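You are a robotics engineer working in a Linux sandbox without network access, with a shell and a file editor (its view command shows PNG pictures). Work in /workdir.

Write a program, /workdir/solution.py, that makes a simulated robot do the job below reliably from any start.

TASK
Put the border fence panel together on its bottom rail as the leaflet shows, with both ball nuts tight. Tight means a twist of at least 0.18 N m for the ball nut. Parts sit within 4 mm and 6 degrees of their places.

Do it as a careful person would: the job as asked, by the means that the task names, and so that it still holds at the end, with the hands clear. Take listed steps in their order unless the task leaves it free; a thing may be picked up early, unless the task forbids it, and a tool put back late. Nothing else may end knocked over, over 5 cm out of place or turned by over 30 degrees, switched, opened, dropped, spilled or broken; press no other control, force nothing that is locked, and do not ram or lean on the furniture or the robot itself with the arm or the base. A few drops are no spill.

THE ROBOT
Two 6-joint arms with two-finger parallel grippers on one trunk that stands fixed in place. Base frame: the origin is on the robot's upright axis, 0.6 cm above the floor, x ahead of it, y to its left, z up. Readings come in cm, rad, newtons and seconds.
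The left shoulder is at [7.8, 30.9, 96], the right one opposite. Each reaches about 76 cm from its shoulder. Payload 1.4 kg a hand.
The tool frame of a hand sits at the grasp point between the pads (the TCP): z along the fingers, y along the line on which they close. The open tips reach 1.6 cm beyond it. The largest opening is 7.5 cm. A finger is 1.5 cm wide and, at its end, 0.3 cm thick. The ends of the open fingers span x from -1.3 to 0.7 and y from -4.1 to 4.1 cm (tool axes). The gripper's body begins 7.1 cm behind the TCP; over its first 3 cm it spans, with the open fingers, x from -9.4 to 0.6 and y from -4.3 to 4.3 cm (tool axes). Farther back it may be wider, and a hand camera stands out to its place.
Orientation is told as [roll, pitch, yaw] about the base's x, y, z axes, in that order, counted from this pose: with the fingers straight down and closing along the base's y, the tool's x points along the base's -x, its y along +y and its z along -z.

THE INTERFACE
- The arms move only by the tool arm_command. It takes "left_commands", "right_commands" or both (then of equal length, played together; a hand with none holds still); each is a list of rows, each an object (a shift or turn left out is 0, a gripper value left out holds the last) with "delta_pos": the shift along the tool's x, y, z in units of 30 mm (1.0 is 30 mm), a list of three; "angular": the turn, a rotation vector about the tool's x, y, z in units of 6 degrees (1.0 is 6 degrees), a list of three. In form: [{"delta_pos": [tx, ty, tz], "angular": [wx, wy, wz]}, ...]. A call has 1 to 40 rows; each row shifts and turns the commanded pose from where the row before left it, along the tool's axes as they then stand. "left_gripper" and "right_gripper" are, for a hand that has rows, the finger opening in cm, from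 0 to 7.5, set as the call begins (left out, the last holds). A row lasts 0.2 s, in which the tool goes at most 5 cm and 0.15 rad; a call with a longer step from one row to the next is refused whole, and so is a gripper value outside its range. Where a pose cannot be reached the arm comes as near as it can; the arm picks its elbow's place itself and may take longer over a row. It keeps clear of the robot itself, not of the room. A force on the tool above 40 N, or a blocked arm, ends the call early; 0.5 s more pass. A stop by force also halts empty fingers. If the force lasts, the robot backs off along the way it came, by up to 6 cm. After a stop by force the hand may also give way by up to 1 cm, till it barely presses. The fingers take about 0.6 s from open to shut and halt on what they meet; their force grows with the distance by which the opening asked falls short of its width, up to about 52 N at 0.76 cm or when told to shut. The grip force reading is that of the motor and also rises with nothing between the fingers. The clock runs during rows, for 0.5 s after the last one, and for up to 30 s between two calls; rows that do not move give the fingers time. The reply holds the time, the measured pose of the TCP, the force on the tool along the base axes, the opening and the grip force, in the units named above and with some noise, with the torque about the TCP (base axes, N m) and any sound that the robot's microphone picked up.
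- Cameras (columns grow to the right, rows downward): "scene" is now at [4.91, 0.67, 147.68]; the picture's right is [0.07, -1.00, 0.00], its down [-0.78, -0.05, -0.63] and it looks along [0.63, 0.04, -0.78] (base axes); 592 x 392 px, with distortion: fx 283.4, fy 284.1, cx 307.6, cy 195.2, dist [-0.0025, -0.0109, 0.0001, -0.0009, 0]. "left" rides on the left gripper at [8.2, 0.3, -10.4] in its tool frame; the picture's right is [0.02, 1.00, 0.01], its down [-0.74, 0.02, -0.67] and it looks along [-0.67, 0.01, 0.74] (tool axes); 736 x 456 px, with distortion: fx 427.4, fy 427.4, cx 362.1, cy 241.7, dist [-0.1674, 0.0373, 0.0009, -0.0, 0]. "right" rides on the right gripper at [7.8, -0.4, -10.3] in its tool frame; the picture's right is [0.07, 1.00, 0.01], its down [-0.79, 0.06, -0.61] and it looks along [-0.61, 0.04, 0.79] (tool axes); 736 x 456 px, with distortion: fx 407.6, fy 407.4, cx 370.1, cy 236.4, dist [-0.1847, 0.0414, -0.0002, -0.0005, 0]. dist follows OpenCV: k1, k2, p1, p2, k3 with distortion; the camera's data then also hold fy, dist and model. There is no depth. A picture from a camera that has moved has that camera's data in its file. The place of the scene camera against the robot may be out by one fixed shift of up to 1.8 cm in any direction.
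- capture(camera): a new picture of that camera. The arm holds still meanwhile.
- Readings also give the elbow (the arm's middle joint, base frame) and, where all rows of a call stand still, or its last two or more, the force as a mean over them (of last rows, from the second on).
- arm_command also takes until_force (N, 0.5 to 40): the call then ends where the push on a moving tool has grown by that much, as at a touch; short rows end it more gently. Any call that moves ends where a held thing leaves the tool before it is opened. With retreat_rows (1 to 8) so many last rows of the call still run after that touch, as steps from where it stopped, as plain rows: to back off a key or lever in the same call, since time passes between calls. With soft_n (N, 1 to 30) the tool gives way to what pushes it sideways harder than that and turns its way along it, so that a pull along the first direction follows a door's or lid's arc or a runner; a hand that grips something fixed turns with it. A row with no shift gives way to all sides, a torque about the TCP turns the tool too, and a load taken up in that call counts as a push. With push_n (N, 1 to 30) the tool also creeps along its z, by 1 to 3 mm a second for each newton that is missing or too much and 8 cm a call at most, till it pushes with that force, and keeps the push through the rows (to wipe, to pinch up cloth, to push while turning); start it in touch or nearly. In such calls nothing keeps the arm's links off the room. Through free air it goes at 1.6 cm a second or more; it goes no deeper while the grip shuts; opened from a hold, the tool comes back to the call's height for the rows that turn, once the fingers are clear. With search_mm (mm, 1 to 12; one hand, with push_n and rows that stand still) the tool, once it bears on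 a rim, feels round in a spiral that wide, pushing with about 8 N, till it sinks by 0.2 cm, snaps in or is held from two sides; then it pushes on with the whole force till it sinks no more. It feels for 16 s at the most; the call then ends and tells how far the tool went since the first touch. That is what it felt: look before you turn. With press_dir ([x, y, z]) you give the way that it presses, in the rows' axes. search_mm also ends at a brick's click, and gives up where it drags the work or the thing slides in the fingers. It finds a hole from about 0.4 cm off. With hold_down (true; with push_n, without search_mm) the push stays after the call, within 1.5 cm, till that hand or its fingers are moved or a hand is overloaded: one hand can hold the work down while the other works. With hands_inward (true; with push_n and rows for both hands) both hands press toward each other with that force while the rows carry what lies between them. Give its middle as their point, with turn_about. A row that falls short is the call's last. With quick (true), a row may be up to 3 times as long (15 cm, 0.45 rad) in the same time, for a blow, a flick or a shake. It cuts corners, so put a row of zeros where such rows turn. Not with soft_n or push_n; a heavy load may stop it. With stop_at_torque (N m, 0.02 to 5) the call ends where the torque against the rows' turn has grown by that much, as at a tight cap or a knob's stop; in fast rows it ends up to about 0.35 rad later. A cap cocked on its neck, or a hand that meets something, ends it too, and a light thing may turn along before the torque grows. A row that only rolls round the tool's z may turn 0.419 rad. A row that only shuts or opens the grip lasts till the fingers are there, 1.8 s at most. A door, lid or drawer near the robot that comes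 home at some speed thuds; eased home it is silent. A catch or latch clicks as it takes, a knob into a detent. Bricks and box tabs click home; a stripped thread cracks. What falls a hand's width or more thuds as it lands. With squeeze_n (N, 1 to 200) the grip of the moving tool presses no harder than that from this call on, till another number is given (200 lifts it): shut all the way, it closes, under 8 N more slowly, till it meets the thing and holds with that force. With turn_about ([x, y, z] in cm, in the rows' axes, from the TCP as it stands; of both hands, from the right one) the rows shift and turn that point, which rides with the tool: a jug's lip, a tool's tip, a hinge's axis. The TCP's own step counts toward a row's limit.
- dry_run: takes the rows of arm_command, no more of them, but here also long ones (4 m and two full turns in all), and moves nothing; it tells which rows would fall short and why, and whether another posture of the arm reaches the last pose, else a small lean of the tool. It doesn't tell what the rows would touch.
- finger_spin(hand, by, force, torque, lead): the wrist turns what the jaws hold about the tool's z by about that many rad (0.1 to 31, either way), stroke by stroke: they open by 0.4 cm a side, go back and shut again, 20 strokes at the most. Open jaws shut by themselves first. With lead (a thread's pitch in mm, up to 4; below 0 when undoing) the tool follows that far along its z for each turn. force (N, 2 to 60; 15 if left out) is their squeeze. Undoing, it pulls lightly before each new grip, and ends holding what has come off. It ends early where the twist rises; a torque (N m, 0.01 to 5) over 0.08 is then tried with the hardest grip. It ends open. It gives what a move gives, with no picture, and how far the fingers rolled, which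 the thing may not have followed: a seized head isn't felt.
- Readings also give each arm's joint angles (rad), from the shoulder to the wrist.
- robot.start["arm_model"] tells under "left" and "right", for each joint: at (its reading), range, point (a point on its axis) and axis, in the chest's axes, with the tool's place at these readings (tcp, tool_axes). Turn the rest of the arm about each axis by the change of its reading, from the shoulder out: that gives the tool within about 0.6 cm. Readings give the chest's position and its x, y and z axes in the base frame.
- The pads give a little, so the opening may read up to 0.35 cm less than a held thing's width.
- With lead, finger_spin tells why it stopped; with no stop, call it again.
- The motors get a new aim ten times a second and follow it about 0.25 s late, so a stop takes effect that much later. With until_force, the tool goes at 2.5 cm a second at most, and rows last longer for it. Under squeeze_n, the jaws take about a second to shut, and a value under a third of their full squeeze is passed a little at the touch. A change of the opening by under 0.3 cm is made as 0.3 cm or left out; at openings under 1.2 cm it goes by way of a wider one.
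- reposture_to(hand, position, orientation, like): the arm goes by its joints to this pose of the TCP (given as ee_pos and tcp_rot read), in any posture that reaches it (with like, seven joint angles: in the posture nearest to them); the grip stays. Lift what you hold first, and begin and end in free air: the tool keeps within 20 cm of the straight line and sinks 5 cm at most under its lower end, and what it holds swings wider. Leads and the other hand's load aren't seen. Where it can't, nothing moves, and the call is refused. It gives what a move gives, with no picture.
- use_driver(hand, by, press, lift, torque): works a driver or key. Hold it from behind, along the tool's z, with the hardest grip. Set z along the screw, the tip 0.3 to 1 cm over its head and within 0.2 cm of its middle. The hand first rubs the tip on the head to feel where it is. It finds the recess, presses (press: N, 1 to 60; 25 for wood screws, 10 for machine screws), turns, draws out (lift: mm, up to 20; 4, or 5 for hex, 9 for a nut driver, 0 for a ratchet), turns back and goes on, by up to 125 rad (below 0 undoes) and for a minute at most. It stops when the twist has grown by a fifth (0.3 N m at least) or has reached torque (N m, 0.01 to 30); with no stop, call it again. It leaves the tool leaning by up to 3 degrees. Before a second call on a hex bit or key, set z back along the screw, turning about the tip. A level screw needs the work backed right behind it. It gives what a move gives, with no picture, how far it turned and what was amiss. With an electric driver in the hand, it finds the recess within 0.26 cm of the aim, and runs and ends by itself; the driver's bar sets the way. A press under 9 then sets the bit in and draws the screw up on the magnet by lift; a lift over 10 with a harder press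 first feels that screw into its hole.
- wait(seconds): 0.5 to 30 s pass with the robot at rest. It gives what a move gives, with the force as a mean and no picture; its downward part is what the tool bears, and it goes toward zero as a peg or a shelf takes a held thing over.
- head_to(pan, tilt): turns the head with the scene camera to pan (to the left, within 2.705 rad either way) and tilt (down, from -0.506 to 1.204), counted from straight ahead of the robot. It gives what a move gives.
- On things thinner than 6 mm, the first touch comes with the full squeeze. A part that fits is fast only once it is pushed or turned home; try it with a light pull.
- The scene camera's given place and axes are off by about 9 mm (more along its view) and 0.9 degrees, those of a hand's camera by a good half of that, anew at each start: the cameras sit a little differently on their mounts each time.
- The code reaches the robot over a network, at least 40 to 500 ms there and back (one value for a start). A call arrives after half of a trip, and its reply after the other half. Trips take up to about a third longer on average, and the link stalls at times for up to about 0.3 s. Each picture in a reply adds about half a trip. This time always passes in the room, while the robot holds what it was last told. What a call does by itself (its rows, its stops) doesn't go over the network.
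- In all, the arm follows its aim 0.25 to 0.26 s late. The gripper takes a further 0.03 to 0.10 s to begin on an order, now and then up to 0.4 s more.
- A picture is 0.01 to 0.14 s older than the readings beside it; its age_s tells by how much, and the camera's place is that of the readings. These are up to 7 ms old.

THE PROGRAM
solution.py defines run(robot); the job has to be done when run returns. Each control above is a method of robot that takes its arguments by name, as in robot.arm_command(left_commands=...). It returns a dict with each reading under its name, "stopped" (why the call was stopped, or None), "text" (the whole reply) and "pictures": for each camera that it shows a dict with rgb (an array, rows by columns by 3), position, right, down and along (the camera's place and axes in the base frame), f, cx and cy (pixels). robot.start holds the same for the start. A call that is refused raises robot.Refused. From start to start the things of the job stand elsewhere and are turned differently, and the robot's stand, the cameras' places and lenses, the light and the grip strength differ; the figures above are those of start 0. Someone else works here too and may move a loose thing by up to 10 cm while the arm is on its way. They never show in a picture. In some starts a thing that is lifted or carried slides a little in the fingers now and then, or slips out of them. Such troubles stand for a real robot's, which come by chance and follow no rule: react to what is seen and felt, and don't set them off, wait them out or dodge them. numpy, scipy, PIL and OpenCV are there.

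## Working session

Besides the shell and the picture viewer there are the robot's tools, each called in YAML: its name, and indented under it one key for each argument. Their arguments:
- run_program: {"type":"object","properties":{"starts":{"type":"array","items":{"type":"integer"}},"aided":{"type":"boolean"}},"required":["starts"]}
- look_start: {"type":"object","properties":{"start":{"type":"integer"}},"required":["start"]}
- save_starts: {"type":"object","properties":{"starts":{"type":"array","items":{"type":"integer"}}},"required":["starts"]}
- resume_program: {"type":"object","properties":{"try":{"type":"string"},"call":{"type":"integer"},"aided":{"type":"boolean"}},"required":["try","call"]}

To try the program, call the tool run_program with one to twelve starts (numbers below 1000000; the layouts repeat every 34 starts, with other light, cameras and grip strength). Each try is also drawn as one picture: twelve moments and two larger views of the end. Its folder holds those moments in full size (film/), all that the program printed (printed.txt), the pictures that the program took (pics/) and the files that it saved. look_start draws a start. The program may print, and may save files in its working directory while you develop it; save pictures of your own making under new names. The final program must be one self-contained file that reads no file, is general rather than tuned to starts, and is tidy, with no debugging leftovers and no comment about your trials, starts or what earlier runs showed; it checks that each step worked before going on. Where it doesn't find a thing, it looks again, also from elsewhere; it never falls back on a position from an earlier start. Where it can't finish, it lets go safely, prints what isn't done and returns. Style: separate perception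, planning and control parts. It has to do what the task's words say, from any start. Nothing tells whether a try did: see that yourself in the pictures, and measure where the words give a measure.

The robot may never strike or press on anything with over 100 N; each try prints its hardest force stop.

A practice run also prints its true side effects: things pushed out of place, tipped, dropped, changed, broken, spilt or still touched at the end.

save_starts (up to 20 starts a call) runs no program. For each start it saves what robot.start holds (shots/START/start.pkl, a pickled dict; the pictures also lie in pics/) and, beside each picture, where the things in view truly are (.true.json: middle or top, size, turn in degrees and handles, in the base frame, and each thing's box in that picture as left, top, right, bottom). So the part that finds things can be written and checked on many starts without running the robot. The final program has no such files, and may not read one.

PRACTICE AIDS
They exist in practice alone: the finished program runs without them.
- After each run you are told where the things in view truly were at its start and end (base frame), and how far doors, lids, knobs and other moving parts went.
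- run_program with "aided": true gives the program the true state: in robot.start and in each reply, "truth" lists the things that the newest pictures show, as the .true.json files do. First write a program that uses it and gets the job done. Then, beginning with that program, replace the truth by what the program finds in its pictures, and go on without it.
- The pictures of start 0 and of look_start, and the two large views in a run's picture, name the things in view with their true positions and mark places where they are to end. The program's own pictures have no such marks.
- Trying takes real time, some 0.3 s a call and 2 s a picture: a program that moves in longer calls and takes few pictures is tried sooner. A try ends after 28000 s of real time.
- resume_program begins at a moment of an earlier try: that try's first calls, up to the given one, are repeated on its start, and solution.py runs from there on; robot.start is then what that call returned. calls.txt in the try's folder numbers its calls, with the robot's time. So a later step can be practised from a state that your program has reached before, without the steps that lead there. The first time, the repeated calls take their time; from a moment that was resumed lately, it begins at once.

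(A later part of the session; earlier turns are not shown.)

```bash
cd /workdir/dev; cat src/50_plan.py; cat src/53_order.py
```

```text
# =============================================================================
# Planning: room to move, and paths through it
# =============================================================================

JOINT_LEVERS = np.array([55, 50, 40, 25, 22, 12])
TRAVEL_MARGIN = 2.4


def cargo_spheres(kind, size, in_tool):
    """Rows of x, y, z and radius that cover a part which has this pose in the tool."""
    spheres = []
    for low, high in kind.shape.boxes * size:
        half = (high - low) / 2
        radius = 0.95 * norm(np.sort(half)[:2])
        reach = np.eye(3)[half.argmax()] * max(half.max() - 0.7 * radius, 0)
        for share in np.linspace(-1, 1, int(1.5 * norm(reach) / radius) + 2):
            spheres.append((*apply(in_tool, (low + high) / 2 + share * reach), radius))
    return np.array(spheres)


class Room:
    """What one arm has to keep clear of, now or when some more seats are filled.
    Each box has a factor on the margin that it needs. Till all pickets have been seen, their whole row is shunned."""

    def __init__(self, world, arm, without=(), partner=True, filled=()):
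        self.arm = arm
        boxes = [(np.eye(4), (-50, -150, 0), (200, 150, world.bench), 0.35)]
        boxes += [(np.eye(4), low, high, 1.5) for low, high in ROBOT_BODY.boxes]
        boxes += [(world.table.pose, *box, 0.5) for box in world.clutter]
        for seat in filled:
            boxes += [(world.on_rail(seat.x, seat.z), *box, 1.0) for box in seat.kind.shape.boxes * world.size]
        if arm and not world.has_seen_pickets:
            boxes += [(rack.pose, (-11, RACK_DEPTH - 4, 0), (11, RACK_DEPTH + 4, 22), 1.0) for rack in world.of_kind(RACK)]
        for part in world.parts:
            if part not in without and part.parent is not arm:
                for low, high in part.shape.boxes * part.size:
                    is_support = part.kind is BOTTOM_RAIL or (part.kind in (RACK, BOARD) and low[2] == 0)
                    boxes.append((part.pose, low, high, 0.35 if is_support else 1.0))
        frames, lows, highs, cares = (np.array(column, np.float32) for column in zip(*boxes))
        to_local = inverse(frames @ shift(*(lows + highs).T / 2)).astype(np.float32)
        self.to_local, self.halves, self.cares = to_local[:, :3], (highs - lows)[..., None] / 2, cares[:, None]
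        self.is_flat = (highs - lows)[:, :2].min(axis=1) > 12
        self.balls = np.array([(6, 30 * side, 94, 6.0) for side in SIDES.values()])
        if partner:
            self.add_arm(world.other(arm))

    def add_arm(self, arm, lowered=0):
        self.balls = np.r_[self.balls, np.column_stack(arm.spheres(arm.joints, arm.opening)) - (0, 0, lowered, 0)]

    def box_distances(self, points):
        """Rows: boxes. Columns: points."""
        local = self.to_local @ np.vstack([points.T, np.ones(len(points))]).astype(np.float32)
        outside = np.maximum(np.abs(local, out=local) - self.halves, 0, out=local)
        return np.sqrt(np.einsum("bin,bin->bn", outside, outside))

    def gaps(self, points, radii, least_care=0.0):
        """The clearance of each sphere, divided by the factor of what is nearest."""
        to_boxes = (self.box_distances(points) - radii) / np.maximum(self.cares, least_care)
        to_balls = (cdist(points, self.balls[:, :3]) - self.balls[:, 3]).min(axis=1) - radii
        return np.minimum(to_boxes.min(axis=0), to_balls / 2)

    def ease(self, joints, opening, cargo=None, travelling=False):
        """For each row of joint angles, the clearance as a share of the margin that is wanted."""
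        if len(joints) > 60:
            return np.concatenate([self.ease(some, opening, cargo, travelling) for some in np.array_split(joints, 2)])
        centres, radii = self.arm.spheres(joints, opening, cargo)
        first = len(LINK_SPHERES)
        gaps = self.gaps(centres.reshape(-1, 3), np.tile(radii, len(joints)), 0.8 * travelling).reshape(len(joints), -1)
        own = (norm(centres[:, first:, None] - centres[:, None, :4]) - radii[:4]).min(axis=2) - radii[first:]
        gaps[:, first:] = np.minimum(gaps[:, first:], own)
        if travelling:
            return np.minimum(gaps[:, 2:].min(axis=1) / TRAVEL_MARGIN, 0.3 + self.leeway(joints, opening))
        wanted = np.minimum(0.4 + 0.08 * norm(centres[0] - self.arm.links(joints[0])[6, :3, 3]) - 0.04 * opening, 2.0)
        return np.minimum((gaps / wanted)[:, 2:].min(axis=1), 2 * self.leeway(joints, opening))

    def leeway(self, joints, opening):
        """How much nearer to its plate the robot lets the hand come, which it judges by its own readings."""
        spheres, (low, high) = guard_spheres(opening, self.arm.camera.local), ROBOT_BODY.boxes[0]
        centres = (self.arm.nominal_foot @ forward(joints)[:, None] @ shift(*spheres[:, :3].T))[..., :3, 3]
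        return (norm(np.maximum(low - centres, centres - high).clip(min=0)) - spheres[:, 3]).min(axis=1)


class PathFinder:
    """Bidirectional random trees in joint space. Long parts are carried nearly level."""

    def __init__(self, world, arm, goal, demand=1.0):
        self.arm, self.room, self.demand = arm, Room(world, arm), demand
        self.ends = np.array([arm.joints, goal])
        self.cargo = self.upright = None
        if arm.load:
            in_tool = arm.load.local
            self.cargo = cargo_spheres(arm.load.kind, world.size, in_tool)
            if arm.load.kind in (*BARS, TOP_RAIL):
                self.upright = in_tool[:3, 2]
                self.most_lean = self.leans(self.ends).max() + 0.4
        self.end_ease = self.room.ease(self.ends, arm.opening, self.cargo, True)
        self.least_room = min(0.03, self.arm.joint_room(self.ends).min() - 0.001)

    def leans(self, joints):
        return np.arccos(np.clip(self.arm.links(joints)[:, 6, 2, :3] @ self.upright, -1, 1))

    def allows(self, joints):
        good = self.arm.joint_room(joints) >= self.least_room
        if self.upright is not None:
            good &= self.leans(joints) < self.most_lean
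        if good.any():
            from_ends = norm((joints[good, None] - self.ends) * JOINT_LEVERS)
            needed = np.minimum(1, (self.end_ease - 0.1 + 0.05 * from_ends).min(axis=1))
            ease = self.room.ease(joints[good], self.arm.opening, self.cargo, True)
            good[good] = ease >= np.minimum(needed, needed * self.demand)
        return good

    def advance(self, start, goal):
        """The farthest allowed point on the straight way, and whether that is the goal."""
        way = np.linspace(start, goal, int(norm((goal - start) * JOINT_LEVERS) / 1.5) + 3)
        for first in range(1, len(way), 15):
            good = self.allows(way[first:first + 15])
            if not good.all():
                return way[max(first + good.argmin() - 2, 0)], False
        return goal, True

    def shorten(self, path):
        for _ in range(2):
            rest = [point for a, b in zip(path, path[1:]) for point in np.linspace(a, b, 4)[1:]]
            path = path[:1]
            while rest:
                index = next((k for k in range(len(rest) - 1, 0, -1) if self.advance(path[-1], rest[k])[1]), 0)
                path, rest = path + [rest[index]], rest[index + 1:]
            path.reverse()
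        return path

    def find(self):
        """Joint angles from the present ones to the goal, or None."""
        start, goal = self.ends
        if self.advance(start, goal)[1]:
            return [start, goal]
        random = np.random.default_rng(0)
        samples = start + random.uniform(-0.2, 1.2, (1500, 1)).clip(0, 1) * (goal - start)
        samples += random.normal(0, 1, samples.shape) * random.uniform(3, 22, (len(samples), 1)) / JOINT_LEVERS
        trees = [[[start]], [[goal]]]
        batches = (batch[self.allows(batch)] for batch in np.split(samples, 30))
        for count, sample in enumerate(itertools.islice(itertools.chain.from_iterable(batches), 200)):
            for tree in trees[::-1 if count % 2 else 1]:
                branch = min(tree, key=lambda each: norm((each[-1] - sample) * JOINT_LEVERS))
                sample, joined = self.advance(branch[-1], sample)
                tree.append(branch + [sample])
            if joined:
                return self.shorten(trees[0][-1] + trees[1][-1][-2::-1])
        return None


def plan_path(world, arm, goal):
    return PathFinder(world, arm, goal).find() or PathFinder(world, arm, goal, 0.5).find()


# =============================================================================
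# Planning: what to do next
# =============================================================================

MOST_SETBACKS = 7


def open_seats(world):
    taken = [part.seat for part in world.parts]
    return [seat for step in LEAFLET_STEPS for seat in step if seat not in taken]


def slack_nuts(world):
    return [nut for nut in world.of_kind(NUT) if nut.seat and not nut.is_tight]


def is_ready(world, seat):
    """Whether all is in place that cannot be fitted after this seat is filled."""
    waiting = open_seats(world)
    if seat.kind is POST:
        return not any(other.kind is SHOE and abs(other.x - seat.x) < 6 for other in waiting)
    if seat.kind in (SHOE, *BARS):
        return seat is next(other for other in waiting if other.x == seat.x)
    return waiting[0].kind is seat.kind


def plan_for(world, seats, parts):
    """The best move of one of the parts toward one of the seats."""
    planners = [MovePlanner(world, part) for part in parts if any(part.kind is seat.kind for seat in seats)]
    for direct_only, seat in itertools.product((True, False), seats):
        move = cheapest(planner.plan(seat.stations(world), direct_only) for planner in planners if planner.kind is seat.kind)
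        if move and (move.cost < EASY_MOVE or not direct_only):
            move.seats = seats
            return move
    return None


def ready_steps(world):
    """The leaflet's steps, each cut down to the seats that can be filled now."""
    steps = [[seat for seat in step if seat in open_seats(world) and is_ready(world, seat)] for step in LEAFLET_STEPS]
    return [seats for seats in steps if seats]


def seat_or_put_aside(world, seats, part):
    return plan_for(world, seats, [part]) or MovePlanner(world, part).plan([])


def clear_the_way(world, wanted, loose, cost):
    """A move that puts aside something which keeps the hands from a wanted part, or makes its move cost so much."""
    for part in wanted if cost > HARD_GRASP else []:
        hindered = min(MovePlanner(world, part).grasp_cost, cost)
        near = [other for other in loose if other.kind not in (part.kind, PLAIN, TWISTED) and hindered > HARD_GRASP - 1
                and norm((other.centre - part.centre)[:2]) < (35 if other.kind is POST else 18)]
        for blockers in [*itertools.combinations(near, 1), *itertools.combinations(near, 2)][:8]:
            planner = MovePlanner(world, part, blockers)
            if planner.grasp_cost < hindered - 2.5 or (np.isinf(hindered) and planner.by_shoving()):
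                move = cheapest(MovePlanner(world, blocker).plan([]) for blocker in blockers)
                if move:
                    return move
    return None


def bring_forward(world, loose):
    """A move that rescues a small part which the panel is going to shut in."""
    panel = [seat for seat in open_seats(world) if seat.kind not in SMALL_KINDS]
    gone = [part for part in loose if part.kind not in SMALL_KINDS]
    for part in loose:
        if part.kind in (NUT, FINIAL) and part.setbacks < MOST_SETBACKS / 2:
            later = MovePlanner(world, part, gone, panel).grasp_cost
            if later > EASY_MOVE and later > MovePlanner(world, part, gone).grasp_cost + 1 or later == np.inf:
                move = MovePlanner(world, part).plan([])
                if move:
                    return move
    return None


def move_for_step(world, seats, loose):
    wanted = [part for part in loose if any(part.kind is seat.kind for seat in seats)]
    move = plan_for(world, seats, wanted)
    return clear_the_way(world, wanted, loose, move.cost if move else np.inf) or move


def next_move(world, may_skip):
    """The next move for an empty hand, or None. A later step of the leaflet is taken up only if skipping is allowed."""
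    loose = [part for part in world.parts if part.is_loose and part.certainty == SURE and part.setbacks < MOST_SETBACKS]
    steps = ready_steps(world)
    move = cheapest(seat_or_put_aside(world, steps[0], part) for part in loose if world.is_on_panel(part.centre))
    for seats in steps[:None if may_skip else 1]:
        move = move or (seats[0].kind in BARS and bring_forward(world, loose)) or move_for_step(world, seats, loose)
    return move
```

```bash
cd /workdir/dev; cat src/52_moves.py
```

```text
# =============================================================================
# Planning: grasps, and moves from one place to another
# =============================================================================

TILTS = np.arange(-50, 101, 6) * DEG
FINGERTIP = 1.62
EASY_MOVE, HARD_GRASP = 3.0, 6.0
STROKE_STEP, STROKE_OPENING = 0.135, 5.2
RAKE_GAP, RAKE_OPENINGS = 0.5, (0, 1.3)
FIRST_TURNS = -np.arange(0, 1.21, 0.1)
HAND_BULGES = np.array([(9.2, 0, -11.5), (-8.0, 0, -7.1), (-4.4, 0, -18)])

# Where a part may be gripped: x and z on the part, and the drawback of that spot.
GRIP_SPOTS = {
    SHOE: [(0, 0.6, 0)],
    PLAIN: [(0, 18.2, 0.2), (0, 16.5, 0.1), (0, 14.0, 0), (0, 10.5, 0)],
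    TWISTED: [(0, 20.2, 0.2), (0, 18.5, 0.1), (0, 16.8, 0)],
    POST: [(0, 14.8, 0.1), (0, 13.0, 0), (0, 10.5, 0)],
    TOP_RAIL: [(x, z, (x / 4) ** 2 + 2 * (z > 1)) for x in (0, -1, 1, -2, 2, -4, 4, -6, 6) for z in (0.4, 1.5)],
    NUT: [(0, BALL_HEIGHT, 0)],
    FINIAL: [(0, 1.2, 0), (0, 4.1, 2.5)],
}


@dataclass(eq=False)
class Seat:
    """Where the leaflet wants a part: along the bottom rail, with its foot this high over the bench.
    It comes straight down from a rise above that."""
    kind: Kind
    x: float
    z: float
    rise: float

    def stations(self, world):
        """The top rail's holes leave it room to go on aslant, which is easier to reach."""
        slants = np.array([0, 3, -3, 5, -5, 7, -7] if self.kind is TOP_RAIL else [0]) * DEG
        return [Station(world.on_rail(self.x, self.z) @ turn(Z, yaw) @ turn(X, slant), self.rise, self, 130 * slant ** 2)
                for yaw in np.arange(0, 6.28, self.kind.period) for slant in slants]

    def height_of(self, part):
        return apply(inverse(part.world.on_rail(self.x, self.z)), part.point())[Z]

    def misfit(self, part):
        """How far a part is off this seat, as a share of what will do. A nut sits higher till it is tight."""
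        place = inverse(part.world.on_rail(self.x, self.z)) @ part.pose
        yaw = wrap(heading(place), self.kind.period) * (self.kind is not NUT)
        play = 0.3 + 0.03 * max(self.z - RAIL_TOP, 0)
        rise = 1.4 if self.kind is NUT and not part.is_tight else 0.3
        return max(norm(place[:2, 3]) / play, abs(place[2, 3]) / rise, lean(place) / (5 * DEG), abs(yaw) / (8 * DEG))


PICKETS = list(zip((PLAIN, TWISTED, TWISTED, PLAIN), PICKET_PLACES))
SHORT_FIRST = sorted(PICKETS, key=lambda picket: picket[0] is TWISTED)
LEAFLET_STEPS = [
    [Seat(SHOE, x, RAIL_TOP, 3) for x in PICKET_PLACES],
    [Seat(kind, x, HOLE_FLOOR, 7) for kind, x in SHORT_FIRST],
    [Seat(POST, x, HOLE_FLOOR, 6) for x in POST_PLACES],
    [Seat(TOP_RAIL, 0, HOLE_FLOOR + POST_SHOULDER, 7.5)],
    [Seat(NUT, x, HOLE_FLOOR + POST_SHOULDER + TOP_RAIL_THICKNESS, 4) for x in POST_PLACES],
    [Seat(FINIAL, x, HOLE_FLOOR + kind.shape.extent[2] - SOCKET_DEPTH, 4) for kind, x in SHORT_FIRST],
]


@dataclass
class Station:
    """A pose of a part, how far the part moves straight up or down there, and the seat that this is, if any."""
    pose: np.ndarray
    rise: float
    seat: Seat = None
    drawback: float = 0.0


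@dataclass
class Holds:
    """Tool poses in a part's axes, their drawbacks, and how wide the fingers open for them."""
    poses: np.ndarray
    drawbacks: np.ndarray
    opening: float


@dataclass
class Move:
    """One pick and place, or one shove along the bench. The hold is the tool's pose in the part's axes.
    The part is bound for one of the seats, now or by further moves; with none it is only put aside."""
    part: Part
    arm: Arm
    hold: np.ndarray
    opening: float
    target: Station
    cost: float
    seats: tuple = ()
    is_shove: bool = False


def cheapest(moves):
    return min((move for move in moves if move and np.isfinite(move.cost)), key=lambda move: move.cost, default=None)


def lift_of(kind):
    return 5.0 if kind in BARS else 3.5


def spine_of(kind):
    """Points along a part's longest axis."""
    extent = kind.shape.extent
    return kind.shape.centre + np.outer(np.linspace(-0.5, 0.5, 30), extent * np.eye(3)[extent.argmax()])


def holds_across(world, kind, place, closings):
    """Tool poses in the axes of a part that has this pose, with the fingers closing in these directions."""
    holds, drawbacks = [np.zeros((0, 4, 4))], [np.zeros(0)]
    for closing, (x, z, drawback) in itertools.product(closings, GRIP_SPOTS[kind]):
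        along_axis = abs(closing @ place[:3, 2])
        if max(abs(closing[2]), along_axis) < 0.6:
            spot = apply(place, np.array([x, 0, z]) * world.size)
            fingertips = spot + np.outer((-1, 0, 1), closing) * (kind.width / 2 + 1) * (kind in (NUT, FINIAL))
            height = spot[2] - (place[2, 3] if kind is SHOE and lean(place) < 0.6 else world.support(fingertips).max())
            depth = np.clip(FINGERTIP + 0.25 - height, 0.4, 1.3)
            lift = np.maximum((FINGERTIP - depth) * np.cos(TILTS) + 0.45 * np.abs(np.sin(TILTS)) + 0.2 - height, 0)
            front = unit(np.cross(UP, closing))
            upright = pose(np.c_[front, closing, np.cross(front, closing)], spot)
            holds.append(inverse(place) @ shift(z=lift) @ upright @ turn(Y, -TILTS) @ shift(z=-depth))
            drawbacks.append(drawback + 3 * along_axis + 0.1 * (TILTS - 0.5) ** 2)
    holds, drawbacks = np.concatenate(holds), np.concatenate(drawbacks)
    x, _, z = np.moveaxis((inverse(holds)[:, None] @ shift(*spine_of(kind).T * world.size))[..., :3, 3], -1, 0)
    is_clear = ~((z < np.where(x < 2, PALM + 0.6, PALM - 2 * (kind is TOP_RAIL))) & (x > -11) & (x < 11)).any(axis=1)
    return holds[is_clear], drawbacks[is_clear]


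def possible_holds(world, kind, place):
    """By the faces with the fingers wide or narrow and, for small things, also over the corners."""
    width, around = kind.width * world.size, turn(Z, np.arange(24) * 15 * DEG)[:, :3, 1]
    level = apply(turn(Z, np.arctan2(place[1, 2], place[0, 2])), around)
    poses, drawbacks = holds_across(world, kind, place, level if kind is NUT else around[::6] @ place[:3, :3].T)
    if kind is TOP_RAIL:
        poses, drawbacks = (each[np.abs(poses[:, 0, 1]) < 0.5] for each in (poses, drawbacks))
    holds = [Holds(poses, drawbacks, width + 1.6), Holds(poses, drawbacks + 0.6, width + 0.9)]
    if kind in (SHOE, FINIAL):
        poses, drawbacks = holds_across(world, kind, place, np.delete(around, np.s_[::6], 0) @ place[:3, :3].T)
        holds.append(Holds(poses, drawbacks + 1.5, 1.33 * width + 0.9))
    return holds


def jostled(kind, holds, times=40):
    """Many holds that are a little off these, for parts that are hard to get at."""
    poses, drawbacks = np.repeat(holds.poses, times, axis=0), np.repeat(holds.drawbacks, times)
    shares = np.random.default_rng().uniform(-1, 1, (6, len(poses)))
    (x, y, z), angles = shares[:3] * [[0.35], [0.25], [0.15]], shares[3:] * (0.4 if kind is NUT else 0.12)
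    swings = turn(X, angles[X]) @ turn(Y, angles[Y]) @ turn(Z, angles[Z])
    drawbacks = drawbacks + 0.7 + 0.4 * norm(shares.T) ** 2
    return Holds(poses @ shift(x, y, z + 0.8) @ swings @ shift(z=-0.8), drawbacks, holds.opening)


def low_attitudes(world, part, count=700):
    """Tool poses, about the fingertips, in which some hand can reach down to a part without touching the bench."""
    yaws, tilts, rolls = np.random.default_rng().uniform((-np.pi, -0.7, -1.5), (np.pi, 1.2, 1.5), (80 * count, 3)).T
    attitudes = tool_axes(yaws, tilts) @ turn(Z, rolls) @ shift(z=-FINGERTIP)
    attitudes = attitudes[(attitudes[:, Z, :3] @ HAND_BULGES.T + attitudes[:, Z, 3:]).min(axis=1) > 1]
    room = np.max([arm.joint_room(arm.solve(shift(*part.centre) @ attitudes)) for arm in world.arms.values()], axis=0)
    return attitudes[room > 0][:count]


def rakes(part, way, opening, attitudes):
    """Holds that set the fingertips down close behind a part, to shove it this way.
    They should meet it low down and on a broad front."""
    course = pose(np.c_[way, np.cross(UP, way), UP], np.r_[part.centre[:2], part.world.support(part.centre)])
    asides, heights = np.random.default_rng().uniform((-0.6, 0.35), (0.6, 1), (len(attitudes), 2)).T
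    tools = shift(0, asides, heights) @ pose(course[:3, :3].T) @ attitudes
    sections = np.linspace(FINGER_SECTIONS[3:-1], FINGER_SECTIONS[4:], 6).reshape(-1, 5)
    fingers = np.array([(x, side * (opening / 2 + y), z) for z, back, front, inner, outer in sections
                        for x in np.linspace(back, front, 4) for y in (inner, outer) for side in (1, -1)])
    tools[:, Z, 3] += heights - (tools[:, Z, :3] @ fingers.T + tools[:, Z, 3:]).min(axis=1)
    ahead, aside, high = np.moveaxis(tools[:, :3, :3] @ fingers.T + tools[:, :3, 3:], 1, 0)
    skin = apply(inverse(course) @ part.pose, np.linspace(*part.shape.ends.swapaxes(0, 1), 6).reshape(-1, 3) * part.size)
    levels = np.arange(0, 7, 0.1)
    rear = (skin[:, X] + 6 * np.maximum(np.abs(skin[:, Z] - levels[:, None]) - 0.1, 0)).min(axis=1)
    overlaps = np.where(np.abs(aside) < 1.8, ahead - np.interp(high, levels, rear), -9)
    touching = np.where(overlaps > overlaps.max(axis=1, keepdims=True) - 0.2, aside, np.nan)
    flank = np.minimum(np.nanmax(touching, axis=1), -np.nanmin(touching, axis=1))
    drawbacks = 4 * np.maximum(0.8 - flank, 0) + np.maximum(overlaps.max(axis=1) + rear.min() - 0.6, 0) + 2 * heights - 0.7
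    poses = inverse(part.pose) @ course @ shift(x=-overlaps.max(axis=1) - RAKE_GAP) @ tools
    return Holds(poses[drawbacks < 5], drawbacks[drawbacks < 5], opening)


def standoff(kind, tools):
    """The poses from which the open hand comes to these grasps, and to which it withdraws."""
    if kind in BARS:
        return tools @ shift(z=-4.5)
    return shift(z=2.5 if kind is FINIAL else 1.5) @ tools @ shift(z=-3.0)


def swung(tool, point, axis, angles):
    """The tool pose turned by each of the angles about an axis through a point."""
    swings = np.array([from_twist(np.r_[0, 0, 0, angle * axis]) for angle in angles])
    return shift(*point) @ swings @ shift(*-point) @ tool


def spiral(tool, point, radius, swing):
    """Tool poses that spiral out from this one and back, swinging about the upright through a point."""
    rows = np.arange(1, 25)
    growth = np.minimum(rows / 17, (rows[-1] - rows) / 5).clip(0, 1)
    offsets = shift(radius * growth * np.cos(1.0 * rows), radius * growth * np.sin(1.0 * rows))
    return offsets @ swung(tool, point, UP, swing * growth * np.sin(0.6 * rows))


def corner_first(tool, point, diagonal):
    """Tool poses that dip one corner of a blunt foot into its hole, slide it home and set it upright."""
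    rows = np.arange(20)
    along = np.interp(rows, (4, 10), (-0.4, 0.05))
    height = np.interp(rows, (0, 4, 12, 19), (0.7, 0, 0, -0.4))
    tilt = np.interp(rows, (10, 17), (0.13, 0))
    return shift(*(np.outer(diagonal, along) + np.outer(UP, height))) @ swung(tool, point, np.cross(UP, diagonal), tilt)


@dataclass
class Stroke:
    """Tool poses against the middle of a ball nut that swing clockwise about its stud, and one to come in by."""
    arm: Arm
    tools: np.ndarray
    entry: np.ndarray
    merit: float


def plan_stroke(world, nut):
    """The longest stroke, preferably with the fingers pointing down, or None."""
    strokes, yaws = [], -np.arange(0, 10, STROKE_STEP)
    for arm in world.arms.values():
        room = Room(world, arm, [nut], partner=False)
        for tilt in np.arange(-20, 90, 6) * DEG:
            tools = tool_axes(yaws, tilt) @ shift(z=-0.5)
            joints = arm.solve(shift(*nut.point(z=BALL_HEIGHT)) @ np.array([tools, standoff(NUT, tools)]))
            good = (arm.joint_room(joints) > 0.05) & (np.abs(joints[..., 4]) < 1.15)
            if good.any():
                good[good] = room.ease(joints[good], STROKE_OPENING) > 0.9
            for first, last in np.flatnonzero(np.diff(np.r_[0, good[0], 0])).reshape(-1, 2):
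                entries = tools[first:last][good[1, first:last]]
                if len(entries):
                    strokes.append(Stroke(arm, tools[first:last], entries[len(entries) // 2], (last - first) * (2 - tilt)))
    return max(strokes, key=lambda stroke: stroke.merit, default=None)


class MovePlanner:
    """Chooses the arm, the grasp and, where one move will not do, a stopover for a part.
    A held part is never quite where it was planned to be in the fingers, and is given some slack."""

    def __init__(self, world, part, without=(), filled=()):
        self.world, self.part, self.kind, self.slack = world, part, part.kind, 0.3 * part.is_held
        self.rooms = {arm: Room(world, arm, [part, *without], False, filled) for arm in world.arms.values()}
        if part.is_held:
            self.grasps = [(part.parent, Holds(inverse(part.local)[None], np.zeros(1), part.parent.opening + 1.2))]
        else:
            here, choices = [Station(part.pose, lift_of(part.kind))], possible_holds(world, part.kind, part.pose)
            self.grasps = self.grasps_at(here, choices)
            if self.grasp_cost > EASY_MOVE and part.kind in SMALL_KINDS:
                self.grasps += self.grasps_at(here, [jostled(part.kind, holds) for holds in choices[1:]])

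    @property
    def grasp_cost(self):
        return min((holds.drawbacks[0] for _, holds in self.grasps), default=np.inf)

    def costs(self, arm, stations, holds, rough=False):
        """How awkward it is to work at each station (rows) with each hold; rough leaves out the obstacles."""
        places = shift(z=self.slack) @ np.array([station.pose for station in stations])[:, None]
        tools = places @ holds.poses
        away, above = standoff(self.kind, tools), shift(z=[[station.rise - 2 * self.slack] for station in stations]) @ tools
        keys = [tools, away, above] + ([] if rough else [(tools + away) / 2, (tools + above) / 2])
        if self.kind is NUT and stations[0].seat:
            keys += [places @ turn(Z, swing) @ holds.poses for swing in FIRST_TURNS[6::6]]
        joints = arm.solve(np.stack(keys, axis=2))
        lowest = (tools[..., 2, :3] @ HAND_BULGES.T + tools[..., 2, 3:]).min(axis=-1)
        room = arm.joint_room(joints).min(axis=2) * (lowest > self.world.bench + 2.3)
        costs = np.where(room > 0.015, 2 * np.maximum(1 - room / 0.2, 0) ** 2, np.inf)
        costs += np.nan_to_num(0.5 * joints[..., 0, 4] ** 4) + holds.drawbacks + [[station.drawback] for station in stations]
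        for key in range(0 if rough else len(keys)):
            alive = np.isfinite(costs)
            if alive.any():
                ease = self.rooms[arm].ease(joints[alive, key], holds.opening)
                costs[alive] += np.where(ease > 0.3, 3 * np.maximum(1 - ease / 1.3, 0) ** 2, np.inf)
        return costs

    def grasps_at(self, stations, choices):
        """Pairs of an arm and the holds that it can use at one of the stations, with that cost in their drawbacks."""
        grasps, random = [], np.random.default_rng()
        for arm, holds in itertools.product(self.rooms, choices if stations else []):
            costs = self.costs(arm, stations, holds).min(axis=0) + random.uniform(0, self.part.setbacks, len(holds.poses))
            usable = np.argsort(costs)[:min(np.isfinite(costs).sum(), 120)]
            if len(usable):
                grasps.append((arm, Holds(holds.poses[usable], costs[usable], holds.opening)))
        return grasps

    def best_move(self, grasps, targets):
        best = None
        for arm, holds in sorted(grasps, key=lambda grasp: grasp[1].drawbacks[0]):
            if not best or holds.drawbacks[0] < best.cost:
                costs = self.costs(arm, targets, holds)
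                target, hold = np.unravel_index(costs.argmin(), costs.shape)
                best = cheapest([best, Move(self.part, arm, holds.poses[hold], holds.opening, targets[target], costs.min())])
        return best

    def rough_costs(self, grasps, targets):
        return np.min([np.full(len(targets), np.inf)] + [self.costs(arm, targets, holds, True).min(axis=1)
                                                         for arm, holds in grasps], axis=0)

    def stopovers(self, leaning):
        """Flat, free places where the part can rest with this lean, and how cramped each is."""
        world, kind, random = self.world, self.kind, np.random.default_rng()
        count, margin = (1000, 1.0) if kind is TOP_RAIL else (150, 2.5)
        spots, room, free = bench_grid(world, 1.0), Room(world, None, [self.part], partner=False), np.zeros((200, 200))
        along, back, _ = apply(inverse(world.rail.pose), spots).T
        free[tuple(spots[:, :2].T.astype(int))] = np.min([
            room.box_distances(spots + UP)[~room.is_flat].min(axis=0), np.abs(world.inside_boards(spots)) + 0.5,
            world.inside_bench(spots), world.off_chocks(spots), np.maximum(np.abs(along) - 18, -back - 4)], axis=0)
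        is_near = np.hypot(spots[:, 0] - 6, np.abs(spots[:, 1]) - 30) < 58
        spots = random.choice(spots[is_near & (free[tuple(spots[:, :2].T.astype(int))] > 1.5)], 25 * count)
        places = shift(*spots.T) @ turn(Z, random.uniform(-np.pi, np.pi, len(spots))) @ kind.resting(leaning, world.size)
        spheres = cargo_spheres(kind, world.size, np.eye(4))
        cells = np.round(places[:, :2, :3] @ spheres[:, :3].T + places[:, :2, 3:]).astype(int)
        gaps = (free[cells[:, 0], cells[:, 1]] - spheres[:, 3]).min(axis=1)
        if kind in BARS:
            gaps = np.minimum(gaps, np.abs(apply(inverse(world.rail.pose), spots)[:, 0]) - 22)
        chosen = np.flatnonzero(gaps > np.clip(gaps.max() - 1, 0.5, margin))[:count]
        headroom = room.box_distances(spots[chosen] + 12 * UP).min(axis=0)
        cramped = 0.5 * np.maximum(11 - headroom, 0)
        for other in world.parts:
            if kind in BARS and other.is_loose and other is not self.part:
                cramped += 0.5 * np.maximum(14 + 12 * (other.kind is SHOE) - norm((spots[chosen] - other.centre)[:, :2]), 0)
        return [Station(place, 3.0) for place in places[chosen]], cramped

    def leanings(self):
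        """How the part may be put down. One that lies may be laid down again, and a propped one be let go as it is."""
        now, lying = lean(self.part.pose), list(self.kind.leans[:1])
        is_propped = self.kind in (NUT, FINIAL) and now > lying[0] + 0.1
        return [0] + lying * bool(self.part.is_held or now > 0.5) + [now] * bool(is_propped)

    def by_stopover(self, targets):
        """The first of two moves that bring the part to one of the targets, with the cost of both."""
        moves = []
        for leaning in self.leanings():
            stopovers, cramped = self.stopovers(leaning)
            if not stopovers:
                continue
            onward = self.grasps_at(targets, possible_holds(self.world, self.kind, stopovers[0].pose)[:1])
            dead_end = 15 * bool(targets) + 5 * leaning
            rough = cramped + self.rough_costs(self.grasps, stopovers)
            rough += np.minimum(self.rough_costs(onward, stopovers), dead_end)
            for rank, index in enumerate(np.argsort(rough)[:min(np.isfinite(rough).sum(), 40)]):
                move = self.best_move(self.grasps, [stopovers[index]])
                if move:
                    second = self.best_move(onward, [stopovers[index]])
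                    move.cost += 1 + 0.3 * cramped[index] + (min(second.cost, dead_end) if second else dead_end)
                    moves.append(move)
                if moves and cheapest(moves).cost < 1 + 0.3 * rank:
                    break
        return cheapest(moves)

    def slides(self, way):
        """Stations to which the part can slide this way, touching nothing and crossing no board's edge."""
        world, room = self.world, Room(self.world, None, [self.part], partner=False)
        steps = np.outer(np.arange(19), way)
        points = np.r_[self.part.centre[:2], world.support(self.part.centre) + 1.3] + steps
        to_edges = world.inside_boards(points) * np.sign(world.inside_boards(points[0]))
        to_things = room.box_distances(points)[~room.is_flat].min(axis=0)
        gaps = np.minimum([to_things, to_edges, world.inside_bench(points) / 2], 2.0)
        is_free = np.logical_and.accumulate((gaps > gaps[:, :1] - 0.15).all(axis=0))
        return [Station(shift(*step) @ self.part.pose, 2.0) for step in steps[3::3][is_free[3::3]]]

    def shoves(self, way, attitudes):
        """Moves that shove the part this way, with the cost of the grasp that is to follow."""
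        ends, choices = self.slides(way), possible_holds(self.world, self.kind, self.part.pose)[1:]
        starts = [Station(self.part.pose, 2.0)] * bool(ends)
        grasps = self.grasps_at(starts, (rakes(self.part, way, opening, attitudes) for opening in RAKE_OPENINGS))
        for end in ends:
            grasps = [(arm, holds) for arm, holds in self.worst_on_way(grasps, end, way) if len(holds.poses)]
            onward = sum(np.exp(-holds.drawbacks).sum() for _, holds in self.grasps_at([end] * bool(grasps), choices))
            for arm, holds in grasps if onward else []:
                cost = holds.drawbacks[0] + 0.15 * norm(end.pose[:3, 3] - self.part.point()) + 6 - np.log(onward)
                yield Move(self.part, arm, holds.poses[0], holds.opening, end, cost, is_shove=True)
            if onward > 10:
                return

    def worst_on_way(self, grasps, end, way):
        """The grasps, costed and sorted anew for the last stretch of a slide."""
        stretch = [Station(shift(*-back * way) @ end.pose, end.rise) for back in (-2 * RAKE_GAP, 0.5)]
        for arm, holds in grasps:
            costs = self.costs(arm, stretch, Holds(holds.poses, 0, holds.opening)).max(axis=0)
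            costs = np.maximum(holds.drawbacks, 0.5 * holds.drawbacks + costs)
            usable = np.argsort(costs)[:np.isfinite(costs).sum()]
            yield arm, Holds(holds.poses[usable], costs[usable], holds.opening)

    def by_shoving(self):
        """A move that slides a shoe or a nut to where the fingers can get round it."""
        if self.kind not in (SHOE, NUT) or self.grasp_cost < HARD_GRASP:
            return None
        ways = turn(Z, np.arange(24) * 15 * DEG + heading(self.world.of_kind(RACK)[0].pose))[:, :3, X]
        attitudes = low_attitudes(self.world, self.part)
        return cheapest(move for way in ways if len(attitudes) for move in self.shoves(way, attitudes))

    def plan(self, targets, direct_only=False):
        direct = self.best_move(self.grasps, targets) if targets else None
        if direct_only or (direct and direct.cost < EASY_MOVE):
            return direct
        return cheapest([direct, self.grasps and self.by_stopover(targets), self.by_shoving()])
```

```bash
cd /workdir/dev; cat src/60_driver.py src/65_eyes.py
```

```text
# =============================================================================
# Control: moving the arms
# =============================================================================

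ROW_SHIFT, ROW_TURN, MOST_ROWS = 3.0, 6 * DEG, 40
FRICTION = np.array([0.005, 0.0045, 0.003, 0.005, 0.0075, 0.007])
FRICTION_UNDER_LOAD = np.array([0, 0.001, 0.0014, 0.003, 0.003, 0])
SMALLEST_STEP = np.array([0.0025, 0.004, 0.005, 0.006, 0.007, 0.006])
STEP_NOISE = np.array([0.0012, 0.002, 0.0025, 0.0025, 0.0022, 0.0022])
TRAIL_NOISE = np.array([0.002, 0.004, 0.006, 0.004, 0.003, 0.003])
COMPLIANCE = 1 / np.array([80, 80, 80, 10, 10, 10])
JOINT_SETS = np.array(list(itertools.product((0, 1), repeat=6)))[1:]


class Setback(Exception):
    """A step did not work out; it may be tried again."""


def row_lengths(way):
    """The steps between joint angles, as shares of what one row can do."""
    rows = inverse(forward(way[:-1])) @ forward(way[1:])
    return np.maximum(norm(rows[:, :3, 3]) / 4, Rotation.from_matrix(rows[:, :3, :3]).magnitude() / 0.15)


class Trail:
    """Learns how far each joint rests behind its command, by friction and by a load. What is left
    over shows that the robot's commanded pose has drifted from the one reckoned here."""

    def __init__(self, arm):
        self.arm = arm
        self.gains = np.ones((6, 2))
        self.covariance = np.tile(np.diag(np.square([0.4, 0.3, 0.004])), (6, 1, 1))
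        self.ways = np.zeros(6)

    def terms(self, joints, ways):
        borne, load = np.zeros(6), self.arm.load
        if load:
            links = link_frames(joints)
            centre = apply(links[6] @ load.local, load.shape.centre)
            borne = joint_twists(links, shift(*centre))[2] * 0.0981 * load.kind.mass * load.world.size ** 3
        friction = FRICTION + FRICTION_UNDER_LOAD * np.abs(gravity_torques(joints) - borne)
        return np.c_[ways * friction, borne * COMPLIANCE]

    def lead(self, joints, ways):
        return (self.terms(joints, ways) * self.gains).sum(axis=1)

    def learn(self, moved):
        arm = self.arm
        terms = np.c_[self.terms(arm.joints, self.ways), np.ones(6)] * moved[:, None]
        cross = np.einsum("jab,jb->ja", self.covariance, terms)
        variance = (cross * terms).sum(axis=1) + TRAIL_NOISE ** 2
        miss = (arm.command - arm.joints - self.lead(arm.joints, self.ways)) / np.sqrt(variance)
        change = cross * (miss.clip(-3, 3) / np.sqrt(variance))[:, None]
        self.gains, arm.command = (self.gains + change[:, :2]).clip(0.3, 3.0), arm.command - change[:, 2]
        self.covariance -= cross[:, :, None] * cross[:, None] / variance[:, None, None]
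        self.covariance += np.diag(np.square([0.03, 0.02, 0]))

    def admit_drift(self, spread):
        self.covariance[:, 2, 2] += spread ** 2


class Driver:
    """Turns wished poses into rows for the robot, and keeps the arms' readings fresh."""

    def __init__(self, robot, world):
        self.robot, self.world = robot, world
        self.trails = {arm: Trail(arm) for arm in world.arms.values()}
        self.is_still = True

    def call(self, name, **arguments):
        try:
            reply = getattr(self.robot, name)(**arguments)
        except self.robot.Refused as refusal:
            raise Setback(f"{name} was refused: {refusal}") from refusal
        for arm in self.world.arms.values():
            arm.read(reply)
        return reply

    def play(self, arm, commands, opening=None, **options):
        """Plays joint commands, one to a row as far as a row goes. Tells whether all were carried out."""
        way = np.vstack([arm.command, commands])
        commands = [command for start, stop, length in zip(way, way[1:], row_lengths(way))
                    for command in np.linspace(start, stop, int(length / 0.97) + 2)[1:]]
        for first in range(0, len(commands), MOST_ROWS):
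            some = commands[first:first + MOST_ROWS]
            tools = forward(np.vstack([arm.command, some]))
            steps = [to_twist(step) for step in inverse(tools[:-1]) @ tools[1:]]
            options[f"{arm.name}_commands"] = [
                {"delta_pos": (step[:3] / ROW_SHIFT).tolist(), "angular": (step[3:] / ROW_TURN).tolist()}
                for step in steps]
            if opening is not None:
                options[f"{arm.name}_gripper"] = float(np.clip(opening, 0, FULL_OPENING))
            reply = self.call("arm_command", **options)
            self.is_still, arm.command = np.abs(some[-1] - arm.command).max() < 0.06, np.array(some[-1])
            self.trails[arm].admit_drift(0.0003 * np.sqrt(len(some)) + 0.001 * (opening is not None))
            if reply["stopped"] or "out of reach" in reply["text"]:
                arm.command = arm.joints
                self.trails[arm].admit_drift(0.01)
                return False
        return True

    def follow(self, arm, way, opening=None, free=True, strain=0.0, **options):
        """Leads the joints along a way, with commands that run ahead by what they trail and by the strain."""
        trail, at, commands = self.trails[arm], arm.joints, []
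        turned_at = at
        for joints in way:
            moves = np.abs(joints - at) > 0.3 * SMALLEST_STEP
            ways = np.where(moves, np.sign(joints - at), trail.ways)
            turned_at = np.where(ways != trail.ways, at, turned_at)
            trail.ways, at = ways, np.where(moves, joints, at)
            commands.append(joints + trail.lead(joints, ways))
        done = self.play(arm, np.add(commands, strain), opening, **options)
        if done and free:
            trail.learn((arm.joints - turned_at) * trail.ways > 0.003)
        return done

    def travel(self, arm, goal, opening=None):
        """Goes to the joint angles by a free path."""
        path = plan_path(self.world, arm, goal) if np.isfinite(goal).all() else None
        if path is None:
            raise Setback(f"the {arm.name} arm finds no way")
        way = []
        for start, stop in zip(path, path[1:]):
            for count in itertools.count(2):
                steps = np.minimum(np.minimum(np.arange(count) + 1, np.arange(count)[::-1] + 0.4) / 2.5, 1)
                leg = start + np.r_[0, np.cumsum(steps)][:, None] / steps.sum() * (stop - start)
                if row_lengths(leg).max() < 0.85:
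                    break
            way += list(leg[1:])
        if not self.follow(arm, way, opening):
            raise Setback(f"the {arm.name} arm was stopped on its way")

    def glide(self, arm, tool, step=0.7, **options):
        """Goes straight to a tool pose."""
        twist = to_twist(inverse(arm.pose) @ tool)
        count = int(max(norm(twist[:3]) / step, norm(twist[3:]) / 0.06)) + 2
        way = arm.solve(np.array([between(arm.pose, tool, share) for share in np.linspace(0, 1, count + 1)]))
        if arm.joint_room(way).min() < -0.02:
            raise Setback(f"the {arm.name} arm cannot reach that far")
        way += (arm.joints - way[0]) * np.linspace(1, 0, count + 1)[:, None]
        return self.follow(arm, way[1:], **options)

    def settle(self, arm, tool, point, tolerances, tries=8, free=True):
        """Nudges the joints till the tool has the pose, judged in world axes at a point riding on it.

        A joint that sticks moves only by jumps, so each nudge uses the set of
        joints that is likely to leave the least error.
        """
        trail, riding = self.trails[arm], apply(inverse(arm.pose), point)
        boost = np.zeros(6)
        if norm(apply(tool, riding) - point) > 0.8 or norm(to_twist(inverse(arm.pose) @ tool)[3:]) > 0.08:
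            self.glide(arm, tool, free=free)
        for attempt in range(tries + 1):
            now = arm.pose
            miss = np.r_[apply(tool, riding) - apply(now, riding), to_twist(tool @ inverse(now))[3:]] / tolerances
            if norm(miss) < 1 + 0.07 * attempt or attempt == tries:
                return norm(miss)
            twists = joint_twists(arm.links(arm.joints), shift(*apply(now, riding))) / np.array(tolerances)[:, None]
            chosen = twists * JOINT_SETS[:, None]
            steps = np.linalg.pinv(chosen) @ miss * JOINT_SETS
            steps = np.sign(steps) * np.clip(np.abs(steps), SMALLEST_STEP, 0.03)
            step = steps[np.argmin(norm(miss - steps @ twists.T) ** 2 + ((chosen * STEP_NOISE) ** 2).sum(axis=(1, 2)))]
            boost *= np.sign(step) == trail.ways
            trail.ways, before = np.where(step != 0, np.sign(step), trail.ways), arm.joints
            resting = np.clip(arm.command - before, trail.lead(before, -0.8), trail.lead(before, 0.8))
            command = before + np.where(step != 0, step + trail.lead(before, trail.ways) + boost * trail.ways, resting)
            self.play(arm, [(arm.command + command) / 2, command] if norm(step) > 0.02 else [command])
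            moved = (arm.joints - before) * np.sign(step) > 0.0015
            boost = np.where(moved, 0, np.minimum(boost + 0.4 * np.abs(step), 0.015))
            if free:
                trail.learn(moved)

    def press(self, arm, tools, point, forces):
        """Goes through the tool poses in its reach, while a point riding on the tool pushes with these forces (N)."""
        riding, way = apply(inverse(arm.pose), point), arm.solve(tools)
        reached = arm.joint_room(way) > -0.02
        if reached.mean() < 0.6:
            raise Setback(f"the {arm.name} arm cannot reach that far")
        way, tools, forces = way[reached], tools[reached], np.broadcast_to(forces, (len(way), 3))[reached]
        levers = np.array([joint_twists(arm.links(joints), shift(*apply(tool, riding)))[:3] / 100
                           for joints, tool in zip(way, tools)])
        torques = (levers * forces[..., None]).sum(axis=1)
        self.follow(arm, way, free=False, strain=torques * COMPLIANCE)

    def relax(self, arm):
        """Stops pushing and bearing: the hand gives way to what it holds."""
        for _ in range(3):
            friction = self.trails[arm].lead(arm.joints, 1) - self.trails[arm].lead(arm.joints, 0)
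            if (np.abs(arm.command - arm.joints) < 0.008 + friction).all():
                break
            self.play(arm, [(arm.command + arm.joints) / 2, arm.joints])

    def rest(self, arm):
        """After a long move the joints creep on for a moment."""
        if not self.is_still:
            self.play(arm, [arm.command])

    def grip(self, arm, opening, **options):
        """Sets the fingers and waits till they are at rest."""
        self.play(arm, [arm.command], opening, **options)
        for _ in range(3):
            before = arm.opening
            if opening and abs(before - opening) < 0.3:
                break
            self.play(arm, [arm.command])
            if abs(arm.opening - before) < 0.03:
                break


# A nut's ball fits fairly well wherever its neck points.
LEAST_MERITS = {NUT: 0.64, BOTTOM_RAIL: 0.62}


class Eyes:
    """Takes pictures and brings what they show into the world."""

    def __init__(self, robot, world, driver):
        self.robot, self.world, self.driver = robot, world, driver
        self.puzzled_arm = None

    def capture(self, name):
        return Picture(self.robot.capture(camera=name)["pictures"][name])

    def glance(self, arm, *things):
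        """Measures these things with a hand's camera, and heeds nothing else."""
        self.driver.rest(arm)
        picture = self.capture(arm.name)
        for thing in things:
            self.world.measure(picture, arm.camera, thing, 0.62)

    def look(self, arm, *wanted):
        """Measures the wanted things, and the near ones, with a hand's camera.

        Tells for each whether it was seen, or None if it was out of view.
        """
        self.driver.rest(arm)
        world, picture, fits, seen = self.world, self.capture(arm.name), {}, {}
        near = [part for part in world.parts if norm(part.centre - arm.camera.pose[:3, 3]) < CLOSE_VIEW
                and part.certainty and part.kind not in (LEAFLET, BOARD)]
        for thing in dict.fromkeys([world.rail, *wanted, *near]):
            least = LEAST_MERITS.get(thing.kind, 0.5) if thing in wanted else 0.68
            fit = world.measure(picture, arm.camera, thing, least, thing in wanted)
            if thing in world.of_kind(BOTTOM_RAIL, RACK) and fit and fit.merit < 0.6 and fit.shown > 0.3:
                if self.follow_fixtures(self.capture("scene")):
                    fit = world.measure(picture, arm.camera, thing, least)
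                if thing is world.rail and fit and fit.merit < 0.45:
                    self.puzzled_arm = arm
                    raise Setback("the bottom rail is not to be seen where it was")
            fits[thing], seen[thing] = fit, fit and bool(fit.merit >= least)
            if seen[thing] and thing.is_held and thing.kind in BARS:
                self.follow_slide(picture, arm.camera, thing)
        doubtful = []
        for part in near:
            fit = fits[part]
            if fit and part.kind in LOOSE_KINDS and not part.is_held and fit.shown > 0.55:
                if fit.merit > 0.68:
                    part.note_sighting(arm.camera)
                elif part.certainty == SEEN:
                    part.certainty, seen[part] = SUSPECT, False
                elif not seen[part] and part in wanted and part.kind is NUT and part.is_loose:
                    part.certainty, world.clue = SUSPECT, part.centre
                    part.setbacks += 1
                elif not seen[part] and not part.is_locked:
                    doubtful.append(part)
        if doubtful or world.unsure or world.missing(*LOOSE_KINDS):
            finder = Finder(world, picture, arm.camera, [part for part in world.unsure if not seen.get(part)])
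            finder.trace_boards(0.8)
            self.drop_gone(finder, doubtful)
            finder.find_parts()
        return seen

    def follow_slide(self, picture, camera, bar):
        """A bar that has slid down in the fingers still fits along its sides; only its foot tells."""
        slide = self.world.slide_of(picture, camera, bar)
        if slide > 0.45:
            bar.correct([0, 0, -slide, 0, 0, 0])
            bar.loosen([0.1, 0.1, 0.4, 0.005, 0.005, 0.02])
            self.world.measure(picture, camera, bar)

    def drop_gone(self, finder, doubtful):
        for part in doubtful:
            if finder.is_gone(part):
                self.world.lose(part)

    def follow_fixtures(self, scene):
        """Tells whether someone has moved the bottom rail or a board, and notes where to."""
        world, moves = self.world, [0]
        for fixture in world.of_kind(BOTTOM_RAIL, RACK, BOARD):
            fit, before = world.match(scene, world.head, fixture), fixture.centre
            if fit and fit.merit < (0.7 if fixture is world.rail else 0.55 * (fit.shown > 0.6)):
                riders = [part for part in world.parts if part.parent is fixture]
                Finder(world, scene, world.head, [fixture, *riders]).find_again(fixture)
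                moves.append(norm(fixture.centre - before))
        return max(moves) > 0.3

    def overview(self):
        """Looks over the whole bench with the head's camera, for what has been moved or is not yet found."""
        world, scene = self.world, self.capture("scene")
        if world.head is None:
            world.head = Frame(world, scene.told_pose, [1.1, 1.1, 1.3, 0.01, 0.01, 0.01])
        self.follow_fixtures(scene)
        finder = Finder(world, scene, world.head)
        finder.find_fixtures()
        if not world.missing(*FIXTURES):
            fits = {part: world.match(scene, world.head, part) for part in world.parts if part.is_loose and part.certainty}
            self.drop_gone(finder, [part for part, fit in fits.items() if not fit or fit.merit < 0.5])
            finder.find_parts()
        return scene
```

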